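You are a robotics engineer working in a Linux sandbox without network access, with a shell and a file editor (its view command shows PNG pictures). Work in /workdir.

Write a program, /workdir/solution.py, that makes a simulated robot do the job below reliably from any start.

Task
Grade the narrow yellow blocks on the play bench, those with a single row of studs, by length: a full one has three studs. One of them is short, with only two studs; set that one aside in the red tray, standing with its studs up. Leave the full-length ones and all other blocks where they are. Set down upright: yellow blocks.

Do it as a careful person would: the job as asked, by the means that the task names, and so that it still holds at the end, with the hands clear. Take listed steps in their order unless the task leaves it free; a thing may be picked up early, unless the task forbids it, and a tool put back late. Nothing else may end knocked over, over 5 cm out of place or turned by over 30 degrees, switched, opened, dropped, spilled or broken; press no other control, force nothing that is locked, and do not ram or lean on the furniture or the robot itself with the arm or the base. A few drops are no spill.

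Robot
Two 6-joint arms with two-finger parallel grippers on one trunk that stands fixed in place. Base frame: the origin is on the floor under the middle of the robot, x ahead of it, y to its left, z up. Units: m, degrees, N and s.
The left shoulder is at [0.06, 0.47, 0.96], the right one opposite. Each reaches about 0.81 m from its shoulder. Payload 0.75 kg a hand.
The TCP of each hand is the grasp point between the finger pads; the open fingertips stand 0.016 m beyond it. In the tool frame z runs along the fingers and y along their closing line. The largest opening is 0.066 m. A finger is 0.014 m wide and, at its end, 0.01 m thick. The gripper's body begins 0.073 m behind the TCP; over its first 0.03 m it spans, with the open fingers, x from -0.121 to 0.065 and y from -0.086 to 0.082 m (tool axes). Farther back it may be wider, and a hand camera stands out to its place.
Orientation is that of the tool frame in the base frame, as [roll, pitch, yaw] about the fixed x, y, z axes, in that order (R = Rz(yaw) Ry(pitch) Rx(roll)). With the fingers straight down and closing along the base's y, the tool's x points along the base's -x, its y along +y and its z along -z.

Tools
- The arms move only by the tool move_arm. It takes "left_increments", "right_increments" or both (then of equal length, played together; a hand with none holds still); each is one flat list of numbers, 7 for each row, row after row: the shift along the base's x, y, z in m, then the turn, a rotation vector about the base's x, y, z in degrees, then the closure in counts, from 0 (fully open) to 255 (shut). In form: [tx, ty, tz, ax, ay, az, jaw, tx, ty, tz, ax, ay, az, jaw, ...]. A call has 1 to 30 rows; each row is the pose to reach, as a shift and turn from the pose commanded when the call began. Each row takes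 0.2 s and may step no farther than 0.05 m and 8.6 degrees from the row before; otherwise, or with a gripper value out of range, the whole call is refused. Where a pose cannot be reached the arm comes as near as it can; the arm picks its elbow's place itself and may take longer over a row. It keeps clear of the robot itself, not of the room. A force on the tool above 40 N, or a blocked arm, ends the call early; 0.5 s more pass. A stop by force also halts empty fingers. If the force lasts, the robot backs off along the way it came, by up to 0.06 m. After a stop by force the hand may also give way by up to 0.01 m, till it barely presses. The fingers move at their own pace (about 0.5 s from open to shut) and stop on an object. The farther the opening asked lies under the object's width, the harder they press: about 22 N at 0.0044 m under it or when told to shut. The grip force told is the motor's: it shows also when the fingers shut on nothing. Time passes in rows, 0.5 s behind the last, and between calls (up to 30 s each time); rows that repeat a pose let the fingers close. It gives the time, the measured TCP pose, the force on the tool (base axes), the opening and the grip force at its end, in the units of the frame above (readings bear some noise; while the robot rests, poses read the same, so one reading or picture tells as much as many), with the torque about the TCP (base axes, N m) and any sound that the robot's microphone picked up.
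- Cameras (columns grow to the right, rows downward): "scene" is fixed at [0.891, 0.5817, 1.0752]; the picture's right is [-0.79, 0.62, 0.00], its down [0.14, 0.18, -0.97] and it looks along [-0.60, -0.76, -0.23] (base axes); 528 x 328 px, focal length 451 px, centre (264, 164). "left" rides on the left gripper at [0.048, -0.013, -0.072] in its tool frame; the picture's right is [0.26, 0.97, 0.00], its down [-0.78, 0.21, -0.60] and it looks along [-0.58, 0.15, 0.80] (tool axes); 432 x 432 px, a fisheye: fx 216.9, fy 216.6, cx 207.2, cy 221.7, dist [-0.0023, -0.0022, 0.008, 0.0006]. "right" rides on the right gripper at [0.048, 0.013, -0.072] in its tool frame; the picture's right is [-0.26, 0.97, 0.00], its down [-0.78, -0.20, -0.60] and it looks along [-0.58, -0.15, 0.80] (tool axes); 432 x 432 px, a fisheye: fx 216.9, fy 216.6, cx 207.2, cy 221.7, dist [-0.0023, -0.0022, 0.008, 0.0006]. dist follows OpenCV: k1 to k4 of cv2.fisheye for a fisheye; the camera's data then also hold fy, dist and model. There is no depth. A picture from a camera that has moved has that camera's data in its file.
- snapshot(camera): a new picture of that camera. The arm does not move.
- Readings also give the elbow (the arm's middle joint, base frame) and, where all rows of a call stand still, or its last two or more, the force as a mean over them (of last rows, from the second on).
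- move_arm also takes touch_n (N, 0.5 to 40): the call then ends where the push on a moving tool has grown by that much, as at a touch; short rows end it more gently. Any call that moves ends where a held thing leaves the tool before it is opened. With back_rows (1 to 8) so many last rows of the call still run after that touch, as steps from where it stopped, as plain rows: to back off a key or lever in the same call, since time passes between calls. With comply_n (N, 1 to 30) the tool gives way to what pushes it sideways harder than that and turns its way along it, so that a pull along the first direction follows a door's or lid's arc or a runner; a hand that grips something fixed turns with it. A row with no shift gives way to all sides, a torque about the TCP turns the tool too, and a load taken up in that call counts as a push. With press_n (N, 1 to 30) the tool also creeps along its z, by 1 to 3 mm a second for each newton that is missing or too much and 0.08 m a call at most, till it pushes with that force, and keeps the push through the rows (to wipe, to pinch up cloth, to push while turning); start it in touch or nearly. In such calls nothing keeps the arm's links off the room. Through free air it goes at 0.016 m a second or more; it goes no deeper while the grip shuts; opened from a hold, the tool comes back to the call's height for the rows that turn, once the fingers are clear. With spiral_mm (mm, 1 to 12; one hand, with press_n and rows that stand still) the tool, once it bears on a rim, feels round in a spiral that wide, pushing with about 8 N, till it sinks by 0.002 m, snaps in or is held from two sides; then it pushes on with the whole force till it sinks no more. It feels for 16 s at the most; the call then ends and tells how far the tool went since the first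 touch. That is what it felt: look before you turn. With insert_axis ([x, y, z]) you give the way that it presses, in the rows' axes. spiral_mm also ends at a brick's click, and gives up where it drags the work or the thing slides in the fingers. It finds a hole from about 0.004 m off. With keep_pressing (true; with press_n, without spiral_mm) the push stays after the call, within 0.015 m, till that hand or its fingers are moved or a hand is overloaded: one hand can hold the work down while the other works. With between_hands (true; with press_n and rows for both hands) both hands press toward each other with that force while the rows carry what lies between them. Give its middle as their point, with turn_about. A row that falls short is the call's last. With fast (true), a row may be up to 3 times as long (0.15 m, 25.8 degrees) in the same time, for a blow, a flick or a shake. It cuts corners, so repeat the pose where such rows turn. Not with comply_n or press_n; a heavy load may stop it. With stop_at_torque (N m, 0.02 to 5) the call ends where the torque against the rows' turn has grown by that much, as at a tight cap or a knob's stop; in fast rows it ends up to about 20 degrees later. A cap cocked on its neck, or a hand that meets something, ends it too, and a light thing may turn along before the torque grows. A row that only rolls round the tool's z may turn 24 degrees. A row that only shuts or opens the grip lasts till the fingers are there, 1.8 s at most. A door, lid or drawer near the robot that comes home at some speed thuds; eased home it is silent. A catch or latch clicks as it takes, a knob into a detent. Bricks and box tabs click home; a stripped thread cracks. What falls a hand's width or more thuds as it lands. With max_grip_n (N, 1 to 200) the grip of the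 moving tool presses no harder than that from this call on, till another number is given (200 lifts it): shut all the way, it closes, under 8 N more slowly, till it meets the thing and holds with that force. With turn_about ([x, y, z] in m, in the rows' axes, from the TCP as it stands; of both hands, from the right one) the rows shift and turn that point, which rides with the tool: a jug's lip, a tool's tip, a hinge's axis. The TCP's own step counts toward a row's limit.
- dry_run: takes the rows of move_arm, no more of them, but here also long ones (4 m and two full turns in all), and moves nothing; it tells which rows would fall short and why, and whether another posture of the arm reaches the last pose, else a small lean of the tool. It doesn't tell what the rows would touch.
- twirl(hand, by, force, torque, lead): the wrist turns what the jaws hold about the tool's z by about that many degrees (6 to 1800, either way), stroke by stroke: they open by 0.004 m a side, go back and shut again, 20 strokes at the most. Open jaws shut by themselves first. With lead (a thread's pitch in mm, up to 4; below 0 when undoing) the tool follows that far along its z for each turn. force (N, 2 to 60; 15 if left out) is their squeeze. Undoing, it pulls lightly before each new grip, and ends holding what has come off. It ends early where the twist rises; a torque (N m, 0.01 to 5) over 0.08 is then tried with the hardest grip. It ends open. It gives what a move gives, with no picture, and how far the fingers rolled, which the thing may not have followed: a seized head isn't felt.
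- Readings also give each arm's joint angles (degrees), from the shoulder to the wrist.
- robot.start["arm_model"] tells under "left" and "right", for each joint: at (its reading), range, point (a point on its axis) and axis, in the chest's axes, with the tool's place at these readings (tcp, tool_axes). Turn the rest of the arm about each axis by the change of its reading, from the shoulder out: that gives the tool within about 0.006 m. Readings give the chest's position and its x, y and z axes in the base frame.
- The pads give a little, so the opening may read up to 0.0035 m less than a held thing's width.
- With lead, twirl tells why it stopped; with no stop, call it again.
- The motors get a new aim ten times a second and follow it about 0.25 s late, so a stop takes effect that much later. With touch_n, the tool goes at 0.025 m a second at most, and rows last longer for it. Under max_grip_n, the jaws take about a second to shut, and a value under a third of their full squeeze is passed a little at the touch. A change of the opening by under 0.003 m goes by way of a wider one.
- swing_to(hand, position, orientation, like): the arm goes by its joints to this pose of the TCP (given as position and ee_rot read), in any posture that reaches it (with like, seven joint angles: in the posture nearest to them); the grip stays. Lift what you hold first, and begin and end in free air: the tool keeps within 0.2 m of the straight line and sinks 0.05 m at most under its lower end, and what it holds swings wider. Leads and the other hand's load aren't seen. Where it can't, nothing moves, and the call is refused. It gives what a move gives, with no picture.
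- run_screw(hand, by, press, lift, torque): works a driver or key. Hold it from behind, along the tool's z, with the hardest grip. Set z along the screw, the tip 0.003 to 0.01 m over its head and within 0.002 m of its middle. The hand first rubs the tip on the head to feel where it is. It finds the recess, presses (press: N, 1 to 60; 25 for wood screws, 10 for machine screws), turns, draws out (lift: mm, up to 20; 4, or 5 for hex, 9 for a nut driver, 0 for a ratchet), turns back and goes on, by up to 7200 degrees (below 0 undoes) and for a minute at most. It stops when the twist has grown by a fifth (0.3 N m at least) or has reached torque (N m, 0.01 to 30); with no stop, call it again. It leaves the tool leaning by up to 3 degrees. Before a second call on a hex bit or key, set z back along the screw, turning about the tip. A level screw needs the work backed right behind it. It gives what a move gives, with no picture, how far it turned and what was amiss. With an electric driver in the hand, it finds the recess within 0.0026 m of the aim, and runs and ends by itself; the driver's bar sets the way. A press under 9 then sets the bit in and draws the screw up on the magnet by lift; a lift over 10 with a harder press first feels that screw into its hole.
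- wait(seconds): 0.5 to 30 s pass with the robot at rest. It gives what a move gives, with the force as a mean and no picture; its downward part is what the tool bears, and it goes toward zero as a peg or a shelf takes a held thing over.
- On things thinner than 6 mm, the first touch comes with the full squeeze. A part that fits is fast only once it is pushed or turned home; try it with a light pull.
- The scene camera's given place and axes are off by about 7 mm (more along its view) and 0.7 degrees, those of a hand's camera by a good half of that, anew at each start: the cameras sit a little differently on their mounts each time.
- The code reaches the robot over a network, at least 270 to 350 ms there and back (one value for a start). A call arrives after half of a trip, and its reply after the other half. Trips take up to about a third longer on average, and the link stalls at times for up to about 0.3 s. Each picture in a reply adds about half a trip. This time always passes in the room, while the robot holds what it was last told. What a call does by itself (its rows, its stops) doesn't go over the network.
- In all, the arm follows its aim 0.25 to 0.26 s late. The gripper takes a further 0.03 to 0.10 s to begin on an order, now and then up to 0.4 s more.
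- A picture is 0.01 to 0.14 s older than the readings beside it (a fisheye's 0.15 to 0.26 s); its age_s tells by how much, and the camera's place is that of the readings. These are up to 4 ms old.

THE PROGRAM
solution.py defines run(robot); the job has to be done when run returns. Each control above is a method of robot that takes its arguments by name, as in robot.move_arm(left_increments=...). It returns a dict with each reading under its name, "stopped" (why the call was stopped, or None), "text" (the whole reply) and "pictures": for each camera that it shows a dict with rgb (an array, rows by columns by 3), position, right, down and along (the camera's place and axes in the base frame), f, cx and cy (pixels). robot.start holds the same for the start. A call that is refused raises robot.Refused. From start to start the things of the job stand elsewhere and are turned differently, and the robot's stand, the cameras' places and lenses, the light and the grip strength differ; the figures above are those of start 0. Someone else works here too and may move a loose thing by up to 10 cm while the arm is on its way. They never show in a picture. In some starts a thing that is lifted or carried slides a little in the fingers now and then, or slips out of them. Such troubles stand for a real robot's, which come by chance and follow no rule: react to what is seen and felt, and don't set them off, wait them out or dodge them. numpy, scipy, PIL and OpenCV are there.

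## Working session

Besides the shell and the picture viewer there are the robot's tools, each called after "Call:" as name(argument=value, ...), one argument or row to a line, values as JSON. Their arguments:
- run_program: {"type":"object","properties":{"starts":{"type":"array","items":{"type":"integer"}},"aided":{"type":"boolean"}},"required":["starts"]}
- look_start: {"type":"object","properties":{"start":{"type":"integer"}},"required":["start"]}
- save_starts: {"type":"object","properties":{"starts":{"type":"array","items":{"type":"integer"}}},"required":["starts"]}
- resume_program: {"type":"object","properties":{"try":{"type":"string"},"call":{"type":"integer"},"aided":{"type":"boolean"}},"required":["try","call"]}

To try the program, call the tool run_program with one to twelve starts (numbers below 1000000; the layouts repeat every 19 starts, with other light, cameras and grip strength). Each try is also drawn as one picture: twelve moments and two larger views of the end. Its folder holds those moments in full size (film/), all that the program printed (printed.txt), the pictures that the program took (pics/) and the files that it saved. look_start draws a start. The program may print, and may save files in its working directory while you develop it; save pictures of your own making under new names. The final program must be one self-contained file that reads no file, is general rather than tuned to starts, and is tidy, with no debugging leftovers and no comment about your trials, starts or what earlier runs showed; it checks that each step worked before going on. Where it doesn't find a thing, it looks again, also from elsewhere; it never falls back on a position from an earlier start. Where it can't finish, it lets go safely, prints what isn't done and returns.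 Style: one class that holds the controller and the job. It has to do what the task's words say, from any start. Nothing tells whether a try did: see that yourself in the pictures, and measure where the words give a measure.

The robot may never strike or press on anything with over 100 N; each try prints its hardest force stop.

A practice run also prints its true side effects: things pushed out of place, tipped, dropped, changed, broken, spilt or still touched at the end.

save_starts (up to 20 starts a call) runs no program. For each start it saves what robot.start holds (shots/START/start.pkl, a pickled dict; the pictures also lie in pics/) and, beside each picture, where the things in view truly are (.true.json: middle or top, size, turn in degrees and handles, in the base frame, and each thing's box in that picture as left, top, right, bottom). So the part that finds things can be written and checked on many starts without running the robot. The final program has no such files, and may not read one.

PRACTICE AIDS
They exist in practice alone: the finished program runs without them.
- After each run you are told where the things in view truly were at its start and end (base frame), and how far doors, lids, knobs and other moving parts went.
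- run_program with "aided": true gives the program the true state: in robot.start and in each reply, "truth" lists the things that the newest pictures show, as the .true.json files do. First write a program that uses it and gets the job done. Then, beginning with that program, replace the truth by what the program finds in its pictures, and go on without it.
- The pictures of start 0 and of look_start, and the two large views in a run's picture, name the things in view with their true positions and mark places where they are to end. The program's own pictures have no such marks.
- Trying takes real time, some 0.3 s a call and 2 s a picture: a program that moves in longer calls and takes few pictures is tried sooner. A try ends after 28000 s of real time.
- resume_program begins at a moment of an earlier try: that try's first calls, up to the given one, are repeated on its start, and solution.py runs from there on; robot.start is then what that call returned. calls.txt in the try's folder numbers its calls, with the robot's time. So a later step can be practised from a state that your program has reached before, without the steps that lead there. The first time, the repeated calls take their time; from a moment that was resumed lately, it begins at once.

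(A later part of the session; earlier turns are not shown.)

View /workdir/dev/ends.png

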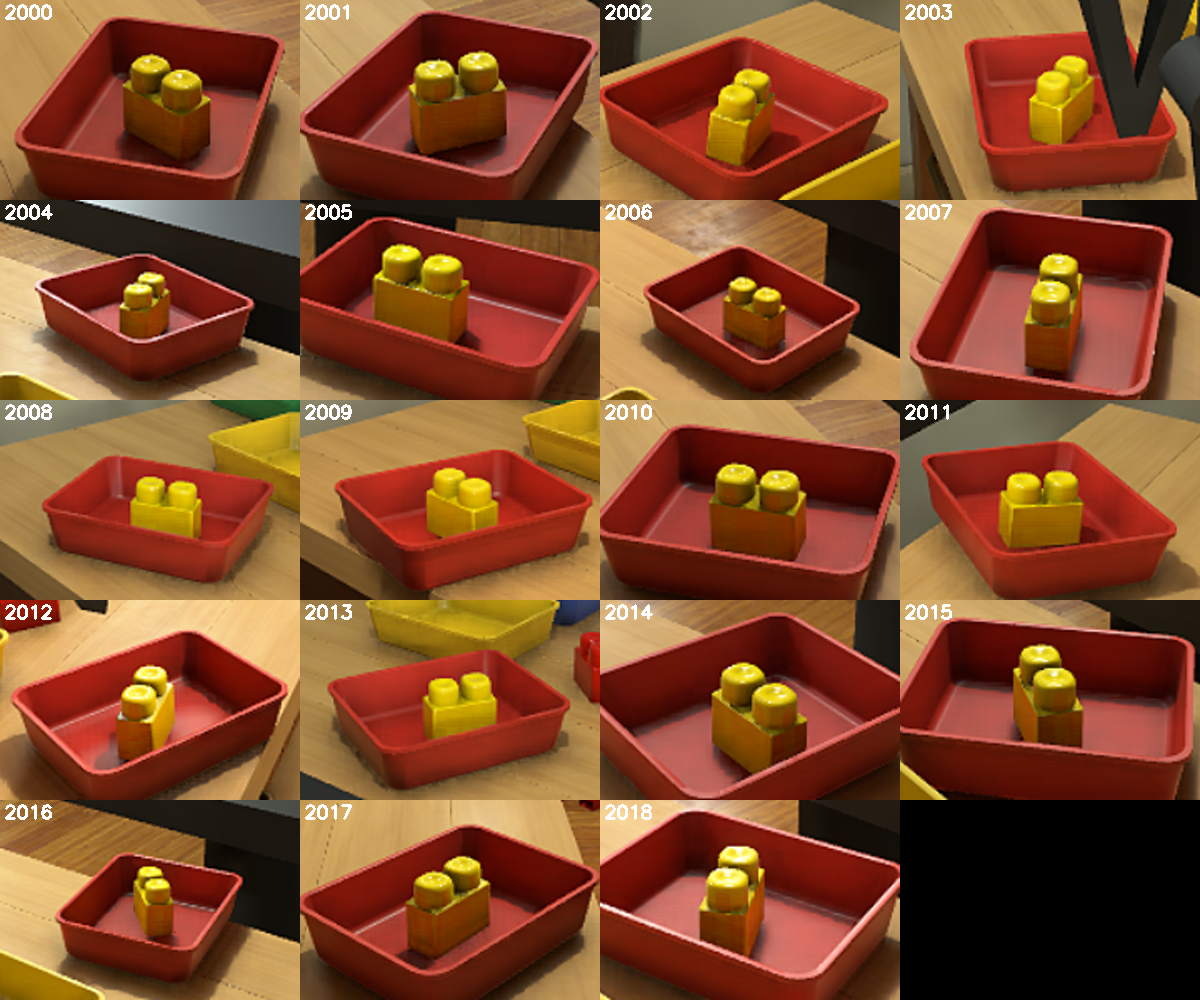

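View /workdir/runs/027_start2003/film.png

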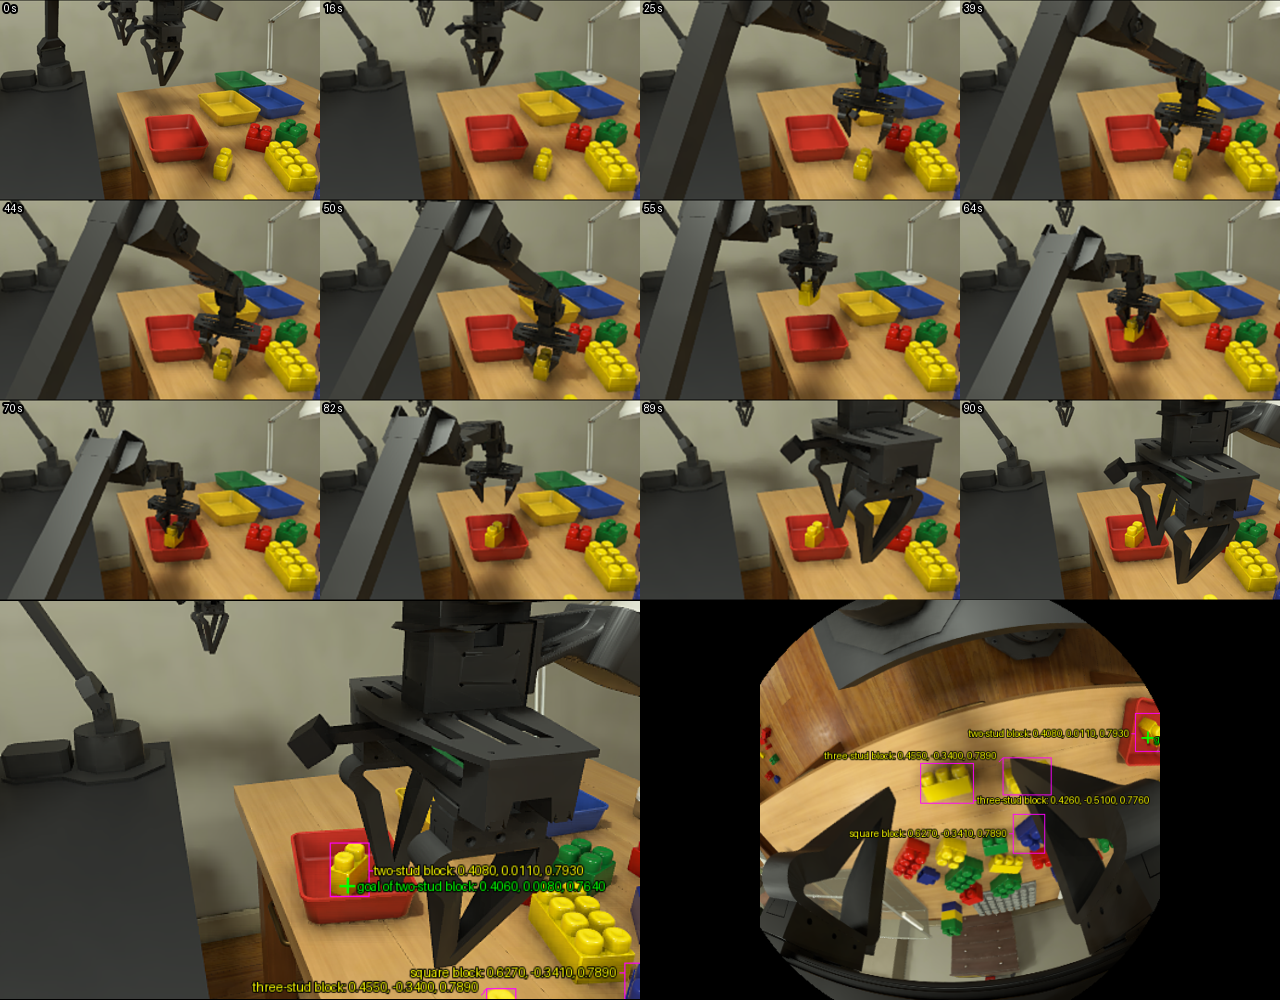

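Call:
run_program(
  starts=[31001,31002,31003,31004,31005,31006,31007,31008,31009,31010,31011,31012],
)

```text
start 31001: the program ran to its end; ended at 115 s after 46 calls; force stops 0; side effects: none; picture: runs/029_start31001/film.png
truly, at the start (base frame, m): two-stud block middle [0.348, -0.051, 0.789], turned 66.0 degrees; tray red top [0.419, 0.195, 0.764], turned 28.0 degrees; three-stud block middle [0.455, -0.24, 0.789], turned -90.0 degrees; sorting tray middle [0.419, 0.195, 0.785], turned 28.0 degrees; eight-stud block middle [0.635, -0.107, 0.789], turned -102.0 degrees; square block middle [0.641, 0.026, 0.789], turned -42.0 degrees; square block middle [0.627, -0.241, 0.789], turned -53.0 degrees; three-stud block middle [0.426, -0.41, 0.776], turned -90.0 degrees
truly, at the end (base frame, m): two-stud block middle [0.419, 0.196, 0.793], turned 75.0 degrees; tray red top [0.419, 0.195, 0.764], turned 28.0 degrees; three-stud block middle [0.426, -0.41, 0.776], turned -90.0 degrees; three-stud block middle [0.455, -0.24, 0.789], turned -90.0 degrees; sorting tray middle [0.419, 0.195, 0.785], turned 28.0 degrees; square block middle [0.632, -0.466, 0.789], turned -42.0 degrees
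truly, parts that move: left bench drawer slides from 0 (shut) to 360 (open) mm: 0 at the start, 0 to 0 on the way, 0 at the end; middle bench drawer slides from 0 (shut) to 360 (open) mm: 0 at the start, 0 to 0 on the way, 0 at the end
Done: the short yellow block stands upright in the red tray.

start 31002: the program ran to its end; ended at 185 s after 81 calls; force stops 0; side effects: none; picture: runs/029_start31002/film.png
truly, at the start (base frame, m): two-stud block middle [0.363, -0.105, 0.789], turned 120.0 degrees; tray red top [0.429, 0.135, 0.764], turned -62.0 degrees; sorting tray middle [0.429, 0.135, 0.785], turned -62.0 degrees; three-stud block middle [0.455, -0.34, 0.789], turned -90.0 degrees; square block middle [0.641, -0.074, 0.789], turned -42.0 degrees; sorting tray middle [0.655, 0.14, 0.785], turned -91.0 degrees; eight-stud block middle [0.635, -0.207, 0.789], turned -102.0 degrees; square block middle [0.627, -0.341, 0.789], turned -53.0 degrees
truly, at the end (base frame, m): two-stud block middle [0.426, 0.137, 0.793], turned 122.0 degrees; tray red top [0.429, 0.135, 0.764], turned -62.0 degrees; three-stud block middle [0.426, -0.51, 0.776], turned -90.0 degrees; three-stud block middle [0.455, -0.34, 0.789], turned -90.0 degrees
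Done: the short yellow block stands upright in the red tray.

start 31003: the program ran to its end; ended at 101 s after 43 calls; force stops 0; side effects: none; picture: runs/029_start31003/film.png
truly, at the start (base frame, m): two-stud block middle [0.449, -0.109, 0.789], turned -110.0 degrees; tray red top [0.433, 0.128, 0.764], turned 166.0 degrees; sorting tray middle [0.433, 0.128, 0.785], turned 166.0 degrees; three-stud block middle [0.505, -0.34, 0.789], turned -90.0 degrees
truly, at the end (base frame, m): two-stud block middle [0.407, 0.116, 0.793], turned -107.0 degrees; tray red top [0.434, 0.129, 0.764], turned 166.0 degrees; three-stud block middle [0.476, -0.51, 0.776], turned -90.0 degrees; three-stud block middle [0.505, -0.34, 0.789], turned -90.0 degrees
truly, parts that move: left bench drawer slides from 0 (shut) to 360 (open) mm: 0 at the start, 0 to 0 on the way, 0 at the end; middle bench drawer slides from 0 (shut) to 360 (open) mm: 0 at the start, 0 to 0 on the way, 0 at the end
Done: the short yellow block stands upright in the red tray.

start 31004: the program ran to its end; ended at 126 s after 49 calls; force stops 0; side effects: none; picture: runs/029_start31004/film.png
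truly, at the start (base frame, m): two-stud block middle [0.435, -0.141, 0.789], turned -10.0 degrees; tray red top [0.373, 0.024, 0.764], turned -42.0 degrees; three-stud block middle [0.405, -0.34, 0.789], turned -90.0 degrees; sorting tray middle [0.373, 0.024, 0.785], turned -42.0 degrees; eight-stud block middle [0.585, -0.207, 0.789], turned -102.0 degrees; square block middle [0.577, -0.341, 0.789], turned -53.0 degrees; square block middle [0.591, -0.074, 0.789], turned -42.0 degrees; three-stud block middle [0.376, -0.51, 0.776], turned -90.0 degrees; two-stud block middle [0.593, -0.445, 0.776], turned -92.0 degrees; three-stud block middle [0.7, -0.212, 0.789], turned -127.0 degrees; two-stud block middle [0.697, -0.315, 0.789], turned -90.0 degrees; square block middle [0.699, -0.082, 0.789], turned -70.0 degrees; sorting tray middle [0.605, 0.14, 0.785], turned -91.0 degrees
truly, at the end (base frame, m): two-stud block middle [0.372, 0.021, 0.793], turned 2.0 degrees; tray red top [0.373, 0.024, 0.764], turned -42.0 degrees; three-stud block middle [0.376, -0.51, 0.776], turned -90.0 degrees; three-stud block middle [0.405, -0.34, 0.789], turned -90.0 degrees; square block middle [0.577, -0.341, 0.789], turned -53.0 degrees; square block middle [0.582, -0.566, 0.789], turned -42.0 degrees; two-stud block middle [0.593, -0.445, 0.776], turned -92.0 degrees
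Done: the short yellow block stands upright in the red tray.

start 31005: the program ran to its end; ended at 104 s after 44 calls; force stops 0; side effects: none; picture: runs/029_start31005/film.png
truly, at the start (base frame, m): two-stud block middle [0.432, -0.108, 0.789], turned -62.0 degrees; tray red top [0.386, 0.146, 0.764], turned 142.0 degrees; sorting tray middle [0.386, 0.146, 0.785], turned 142.0 degrees; three-stud block middle [0.455, -0.29, 0.789], turned -90.0 degrees; sorting tray middle [0.655, 0.19, 0.785], turned -91.0 degrees; eight-stud block middle [0.635, -0.157, 0.789], turned -102.0 degrees; square block middle [0.641, -0.024, 0.789], turned -42.0 degrees; square block middle [0.627, -0.291, 0.789], turned -53.0 degrees
truly, at the end (base frame, m): two-stud block middle [0.395, 0.157, 0.793], turned -134.0 degrees; tray red top [0.386, 0.146, 0.764], turned 142.0 degrees; three-stud block middle [0.426, -0.46, 0.776], turned -90.0 degrees; three-stud block middle [0.455, -0.29, 0.789], turned -90.0 degrees; sorting tray middle [0.386, 0.146, 0.785], turned 142.0 degrees
Done: the short yellow block stands upright in the red tray.

start 31006: the program ran to its end; ended at 164 s after 77 calls; force stops 0; side effects: none; picture: runs/029_start31006/film.png
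truly, at the start (base frame, m): two-stud block middle [0.49, -0.088, 0.789], turned 66.0 degrees; tray red top [0.4, 0.162, 0.764], turned 56.0 degrees; sorting tray middle [0.4, 0.162, 0.785], turned 56.0 degrees; three-stud block middle [0.426, -0.46, 0.776], turned -90.0 degrees; eight-stud block middle [0.633, -0.64, 0.789], turned -47.0 degrees; square block middle [0.632, -0.516, 0.789], turned -42.0 degrees; sorting tray middle [0.655, 0.19, 0.785], turned -91.0 degrees
truly, at the end (base frame, m): two-stud block middle [0.401, 0.164, 0.793], turned 110.0 degrees; tray red top [0.4, 0.162, 0.764], turned 56.0 degrees; three-stud block middle [0.426, -0.46, 0.776], turned -90.0 degrees; three-stud block middle [0.455, -0.29, 0.789], turned -90.0 degrees; sorting tray middle [0.4, 0.162, 0.785], turned 56.0 degrees; square block middle [0.632, -0.516, 0.789], turned -42.0 degrees
Done: the short yellow block stands upright in the red tray.

start 31007: the program ran to its end; ended at 103 s after 42 calls; force stops 0; side effects: none; picture: runs/029_start31007/film.png
truly, at the start (base frame, m): two-stud block middle [0.462, -0.18, 0.789], turned -66.0 degrees; tray red top [0.391, -0.001, 0.764], turned -26.0 degrees; three-stud block middle [0.405, -0.34, 0.789], turned -90.0 degrees; square block middle [0.577, -0.341, 0.789], turned -53.0 degrees; sorting tray middle [0.391, -0.001, 0.785], turned -26.0 degrees; two-stud block middle [0.593, -0.445, 0.776], turned -92.0 degrees; three-stud block middle [0.376, -0.51, 0.776], turned -90.0 degrees; eight-stud block middle [0.585, -0.207, 0.789], turned -102.0 degrees; square block middle [0.582, -0.566, 0.789], turned -42.0 degrees; two-stud block middle [0.697, -0.314, 0.789], turned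 -90.0 degrees; three-stud block middle [0.699, -0.425, 0.776], turned -118.0 degrees; sorting tray middle [0.605, 0.14, 0.785], turned -91.0 degrees; three-stud block middle [0.7, -0.212, 0.789], turned -127.0 degrees; square block middle [0.591, -0.074, 0.789], turned -42.0 degrees; eight-stud block middle [0.703, -0.564, 0.789], turned -46.0 degrees; eight-stud block middle [0.583, -0.69, 0.789], turned -47.0 degrees
truly, at the end (base frame, m): two-stud block middle [0.383, -0.012, 0.793], turned -33.0 degrees; tray red top [0.392, 0.0, 0.764], turned -26.0 degrees; three-stud block middle [0.376, -0.51, 0.776], turned -90.0 degrees; three-stud block middle [0.405, -0.34, 0.789], turned -90.0 degrees; square block middle [0.577, -0.341, 0.789], turned -53.0 degrees; square block middle [0.582, -0.566, 0.789], turned -42.0 degrees; two-stud block middle [0.593, -0.445, 0.776], turned -92.0 degrees
truly, parts that move: left bench drawer slides from 0 (shut) to 360 (open) mm: 0 at the start, 0 to 0 on the way, 0 at the end
Done: the short yellow block stands upright in the red tray.

start 31008: the program ran to its end; ended at 189 s after 86 calls; force stops 0; side effects: none; picture: runs/029_start31008/film.png
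truly, at the start (base frame, m): two-stud block middle [0.53, -0.188, 0.789], turned -113.0 degrees; tray red top [0.562, 0.138, 0.764], turned 165.0 degrees; sorting tray middle [0.562, 0.138, 0.785], turned 165.0 degrees; three-stud block middle [0.605, -0.34, 0.789], turned -90.0 degrees; eight-stud block middle [0.785, -0.207, 0.789], turned -102.0 degrees; three-stud block middle [0.576, -0.51, 0.776], turned -90.0 degrees; square block middle [0.791, -0.074, 0.789], turned -42.0 degrees
truly, at the end (base frame, m): two-stud block middle [0.588, 0.132, 0.793], turned -12.0 degrees; tray red top [0.563, 0.137, 0.764], turned 165.0 degrees; three-stud block middle [0.576, -0.51, 0.776], turned -90.0 degrees; three-stud block middle [0.605, -0.34, 0.789], turned -90.0 degrees
truly, parts that move: middle bench drawer slides from 0 (shut) to 360 (open) mm: 0 at the start, 0 to 0 on the way, 0 at the end; left bench drawer slides from 0 (shut) to 360 (open) mm: 0 at the start, 0 to 0 on the way, 0 at the end
Done: the short yellow block stands upright in the red tray.

start 31009: the program ran to its end; ended at 136 s after 50 calls; force stops 0; side effects: none; picture: runs/029_start31009/film.png
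truly, at the start (base frame, m): two-stud block middle [0.334, -0.119, 0.789], turned 106.0 degrees; tray red top [0.342, 0.138, 0.764], turned -53.0 degrees; three-stud block middle [0.355, -0.29, 0.789], turned -90.0 degrees; eight-stud block middle [0.535, -0.157, 0.789], turned -102.0 degrees; sorting tray middle [0.342, 0.138, 0.785], turned -53.0 degrees; square block middle [0.541, -0.024, 0.789], turned -42.0 degrees; square block middle [0.527, -0.291, 0.789], turned -53.0 degrees; three-stud block middle [0.326, -0.46, 0.776], turned -90.0 degrees; three-stud block middle [0.65, -0.162, 0.789], turned -127.0 degrees; two-stud block middle [0.543, -0.395, 0.776], turned -92.0 degrees; square block middle [0.649, -0.032, 0.789], turned -70.0 degrees; two-stud block middle [0.647, -0.264, 0.789], turned -90.0 degrees; sorting tray middle [0.555, 0.19, 0.785], turned -91.0 degrees
truly, at the end (base frame, m): two-stud block middle [0.346, 0.139, 0.793], turned 64.0 degrees; tray red top [0.342, 0.138, 0.764], turned -53.0 degrees; three-stud block middle [0.326, -0.46, 0.776], turned -90.0 degrees; three-stud block middle [0.355, -0.29, 0.789], turned -90.0 degrees; square block middle [0.532, -0.516, 0.789], turned -42.0 degrees; two-stud block middle [0.543, -0.395, 0.776], turned -92.0 degrees; square block middle [0.527, -0.291, 0.789], turned -53.0 degrees; eight-stud block middle [0.533, -0.64, 0.789], turned -47.0 degrees; sorting tray middle [0.342, 0.138, 0.785], turned -53.0 degrees
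Done: the short yellow block stands upright in the red tray.

start 31010: the program ran to its end; ended at 103 s after 44 calls; force stops 0; side effects: none; picture: runs/029_start31010/film.png
truly, at the start (base frame, m): two-stud block middle [0.573, -0.26, 0.789], turned 78.0 degrees; tray red top [0.433, 0.063, 0.764], turned -170.0 degrees; sorting tray middle [0.433, 0.063, 0.785], turned -170.0 degrees; three-stud block middle [0.505, -0.44, 0.789], turned -90.0 degrees; square block middle [0.691, -0.174, 0.789], turned -42.0 degrees; eight-stud block middle [0.685, -0.307, 0.789], turned -102.0 degrees; sorting tray middle [0.705, 0.04, 0.785], turned -91.0 degrees
truly, at the end (base frame, m): two-stud block middle [0.424, 0.049, 0.793], turned 76.0 degrees; tray red top [0.433, 0.063, 0.764], turned -170.0 degrees; three-stud block middle [0.505, -0.44, 0.789], turned -90.0 degrees; three-stud block middle [0.476, -0.61, 0.776], turned -90.0 degrees
truly, parts that move: left bench drawer slides from 0 (shut) to 360 (open) mm: 0 at the start, 0 to 0 on the way, 0 at the end; middle bench drawer slides from 0 (shut) to 360 (open) mm: 0 at the start, 0 to 0 on the way, 0 at the end
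Done: the short yellow block stands upright in the red tray.

start 31011: the program ran to its end; ended at 179 s after 82 calls; force stops 0; side effects: none; picture: runs/029_start31011/film.png
truly, at the start (base frame, m): two-stud block middle [0.422, -0.089, 0.789], turned -108.0 degrees; tray red top [0.476, 0.199, 0.764], turned 43.0 degrees; sorting tray middle [0.476, 0.199, 0.785], turned 43.0 degrees; three-stud block middle [0.505, -0.29, 0.789], turned -90.0 degrees; eight-stud block middle [0.685, -0.157, 0.789], turned -102.0 degrees; square block middle [0.691, -0.024, 0.789], turned -42.0 degrees
truly, at the end (base frame, m): two-stud block middle [0.476, 0.198, 0.793], turned -15.0 degrees; tray red top [0.476, 0.199, 0.764], turned 43.0 degrees; three-stud block middle [0.476, -0.46, 0.776], turned -90.0 degrees; three-stud block middle [0.505, -0.29, 0.789], turned -90.0 degrees; sorting tray middle [0.476, 0.199, 0.785], turned 43.0 degrees
truly, parts that move: left bench drawer slides from 0 (shut) to 360 (open) mm: 0 at the start, 0 to 0 on the way, 0 at the end; middle bench drawer slides from 0 (shut) to 360 (open) mm: 0 at the start, 0 to 0 on the way, 0 at the end
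Done: the short yellow block stands upright in the red tray.

start 31012: the program ran to its end; ended at 200 s after 83 calls; force stops 0; side effects: none; picture: runs/029_start31012/film.png
truly, at the start (base frame, m): two-stud block middle [0.333, -0.105, 0.789], turned -117.0 degrees; tray red top [0.378, 0.142, 0.764], turned -79.0 degrees; sorting tray middle [0.378, 0.142, 0.785], turned -79.0 degrees; square block middle [0.591, -0.074, 0.789], turned -42.0 degrees; three-stud block middle [0.405, -0.34, 0.789], turned -90.0 degrees; sorting tray middle [0.605, 0.14, 0.785], turned -91.0 degrees; eight-stud block middle [0.585, -0.207, 0.789], turned -102.0 degrees; square block middle [0.577, -0.341, 0.789], turned -53.0 degrees; square block middle [0.699, -0.082, 0.789], turned -70.0 degrees; three-stud block middle [0.7, -0.212, 0.789], turned -127.0 degrees; sorting tray middle [0.785, 0.14, 0.785], turned -89.0 degrees; sorting tray middle [0.785, 0.355, 0.785], turned -92.0 degrees
truly, at the end (base frame, m): two-stud block middle [0.379, 0.141, 0.793], turned -90.0 degrees; tray red top [0.378, 0.142, 0.764], turned -79.0 degrees; three-stud block middle [0.376, -0.51, 0.776], turned -90.0 degrees; three-stud block middle [0.405, -0.34, 0.789], turned -90.0 degrees; square block middle [0.577, -0.341, 0.789], turned -53.0 degrees; two-stud block middle [0.593, -0.445, 0.776], turned -92.0 degrees; square block middle [0.582, -0.566, 0.789], turned -42.0 degrees; sorting tray middle [0.378, 0.142, 0.785], turned -79.0 degrees
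Done: the short yellow block stands upright in the red tray.
```

```bash
cd /workdir; python - <<'E'
import glob,cv2,numpy as np
ims=[]
for d in sorted(glob.glob('runs/029_*')):
    im=cv2.imread(sorted(glob.glob(d+'/film/*.png'))[-1])
    b,g,r=[im[...,i].astype(int) for i in range(3)]
    m=((r>1.9*g)&(r>60)&(np.abs(g-b)<20)).astype(np.uint8); m[:im.shape[0]//3]=0
    m=cv2.morphologyEx(m,cv2.MORPH_CLOSE,np.ones((9,9)))
    n,l,s,c=cv2.connectedComponentsWithStats(m); k=1+np.argmax(s[1:,2]); x,y=c[k].astype(int)
    x=np.clip(x,90,im.shape[1]-90); y=np.clip(y-10,60,im.shape[0]-60)
    t=cv2.resize(im[y-60:y+60,x-90:x+90],(210,140),interpolation=cv2.INTER_CUBIC); cv2.putText(t,d[-5:],(4,16),0,.5,(255,255,255),2); ims.append(t)
rows=[np.hstack(ims[i:i+6]) for i in (0,6)]
for s in ('31002','31012'):
    fs=[f for f in sorted(glob.glob(f'runs/029_start{s}/pics/*.png')) if '/000_' not in f]
    print(s,len(fs))
    ts=[]
    for f in fs[:14]:
        t=cv2.resize(cv2.imread(f),(180,180),interpolation=cv2.INTER_AREA); cv2.putText(t,s+' '+f.split('/')[-1][:5],(4,14),0,.45,(255,255,255),1); ts.append(t)
    ts+=[ts[0]*0]*(14-len(ts)); rows+=[np.hstack(ts[:7]),np.hstack(ts[7:])]
cv2.imwrite('dev/ends.png',np.vstack(rows))
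E
grep -il 'stop\|left the tool\|thud' runs/02[789]_*/calls.txt runs/02[789]_*/printed.txt; head -3 runs/029_start31002/calls.txt
```

```text
31002 13
31012 13
1 10.6 s move_arm
2 13.4 s move_arm
3 13.7 s snapshot
```

View /workdir/dev/ends.png

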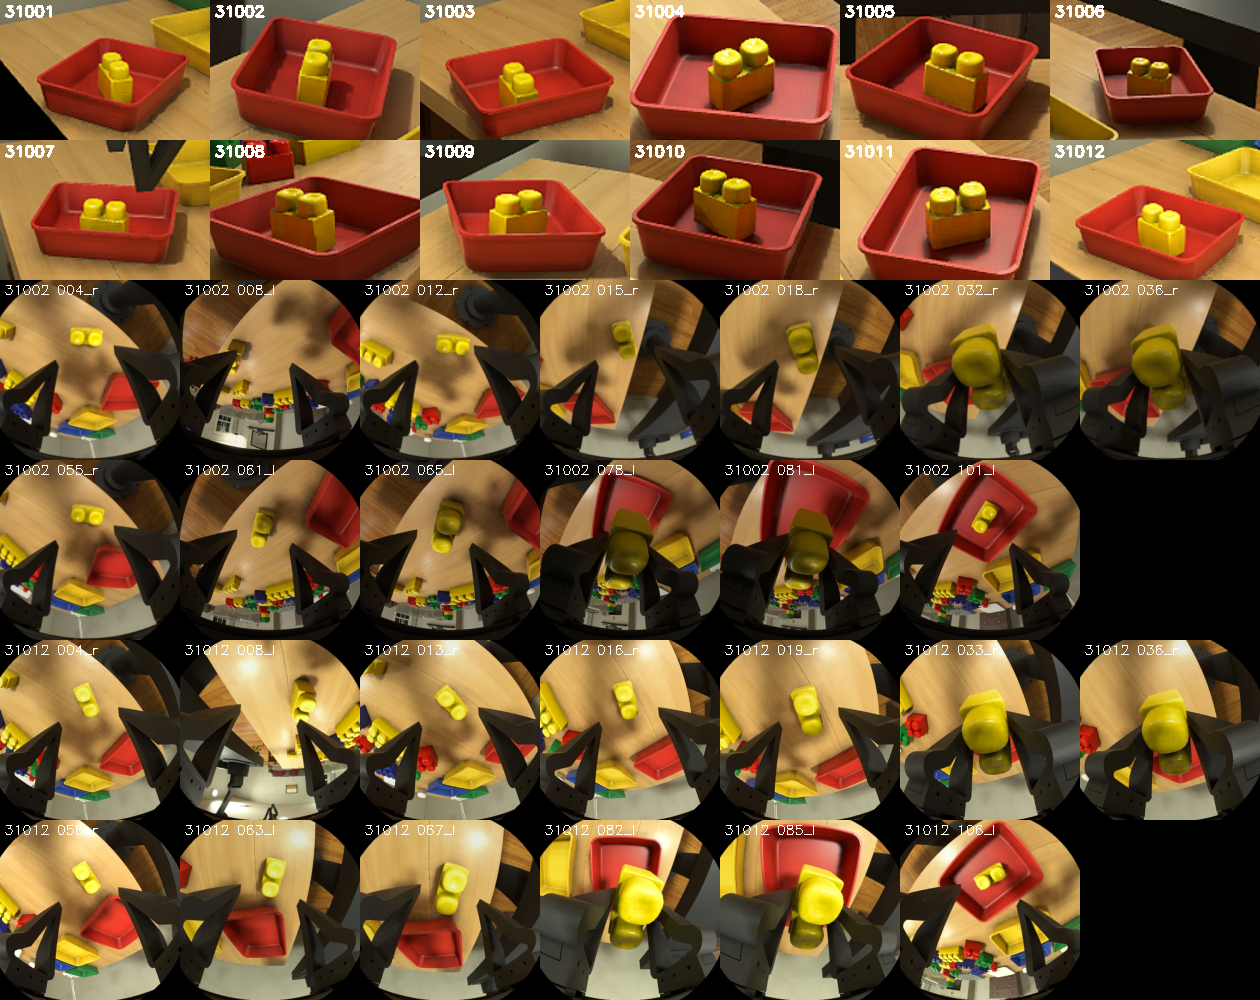

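```bash
cd /workdir; python - <<'E'
import glob,cv2,numpy as np
rows=[]
for s in ('027_start2006','028_start2013'):
    fs=[f for f in sorted(glob.glob(f'runs/{s}/pics/*.png')) if '/000_' not in f]
    ts=[]
    for f in fs[:14]:
        t=cv2.resize(cv2.imread(f),(160,160),interpolation=cv2.INTER_AREA); cv2.putText(t,s[-4:]+' '+f.split('/')[-1][:5],(4,14),0,.45,(255,255,255),1); ts.append(t)
    ts+=[ts[0]*0]*(14-len(ts)); rows+=[np.hstack(ts[:7]),np.hstack(ts[7:])]
cv2.imwrite('dev/ends.png',np.vstack(rows))
E
cmp solution.py runs/029_start31012/solution.py && echo "solution.py is the tested file"
```

```text
solution.py is the tested file
```

View /workdir/dev/ends.png

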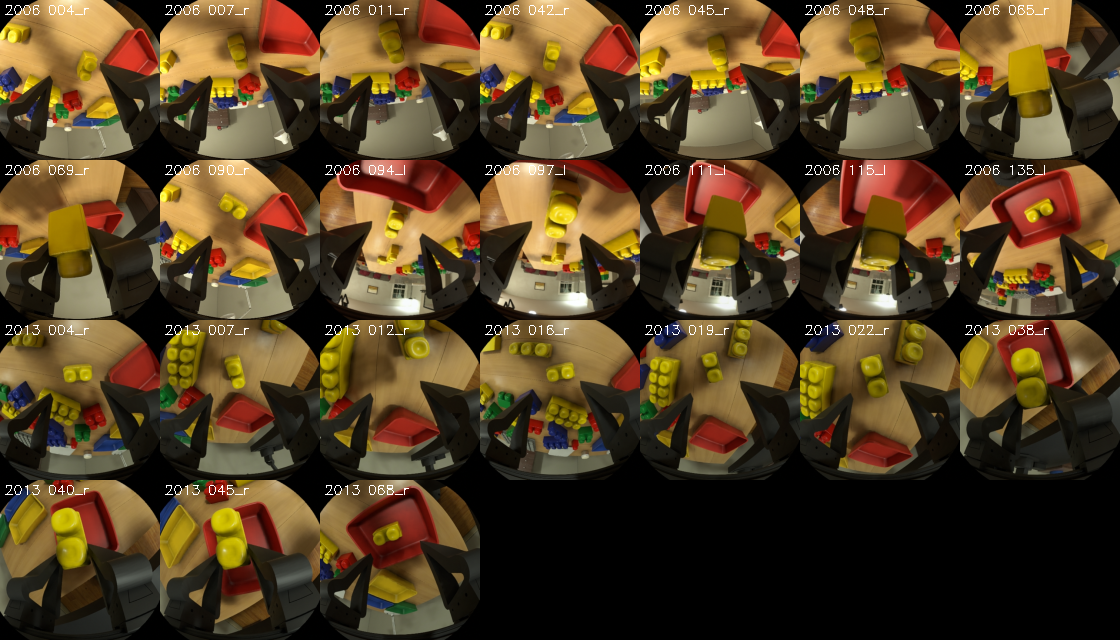

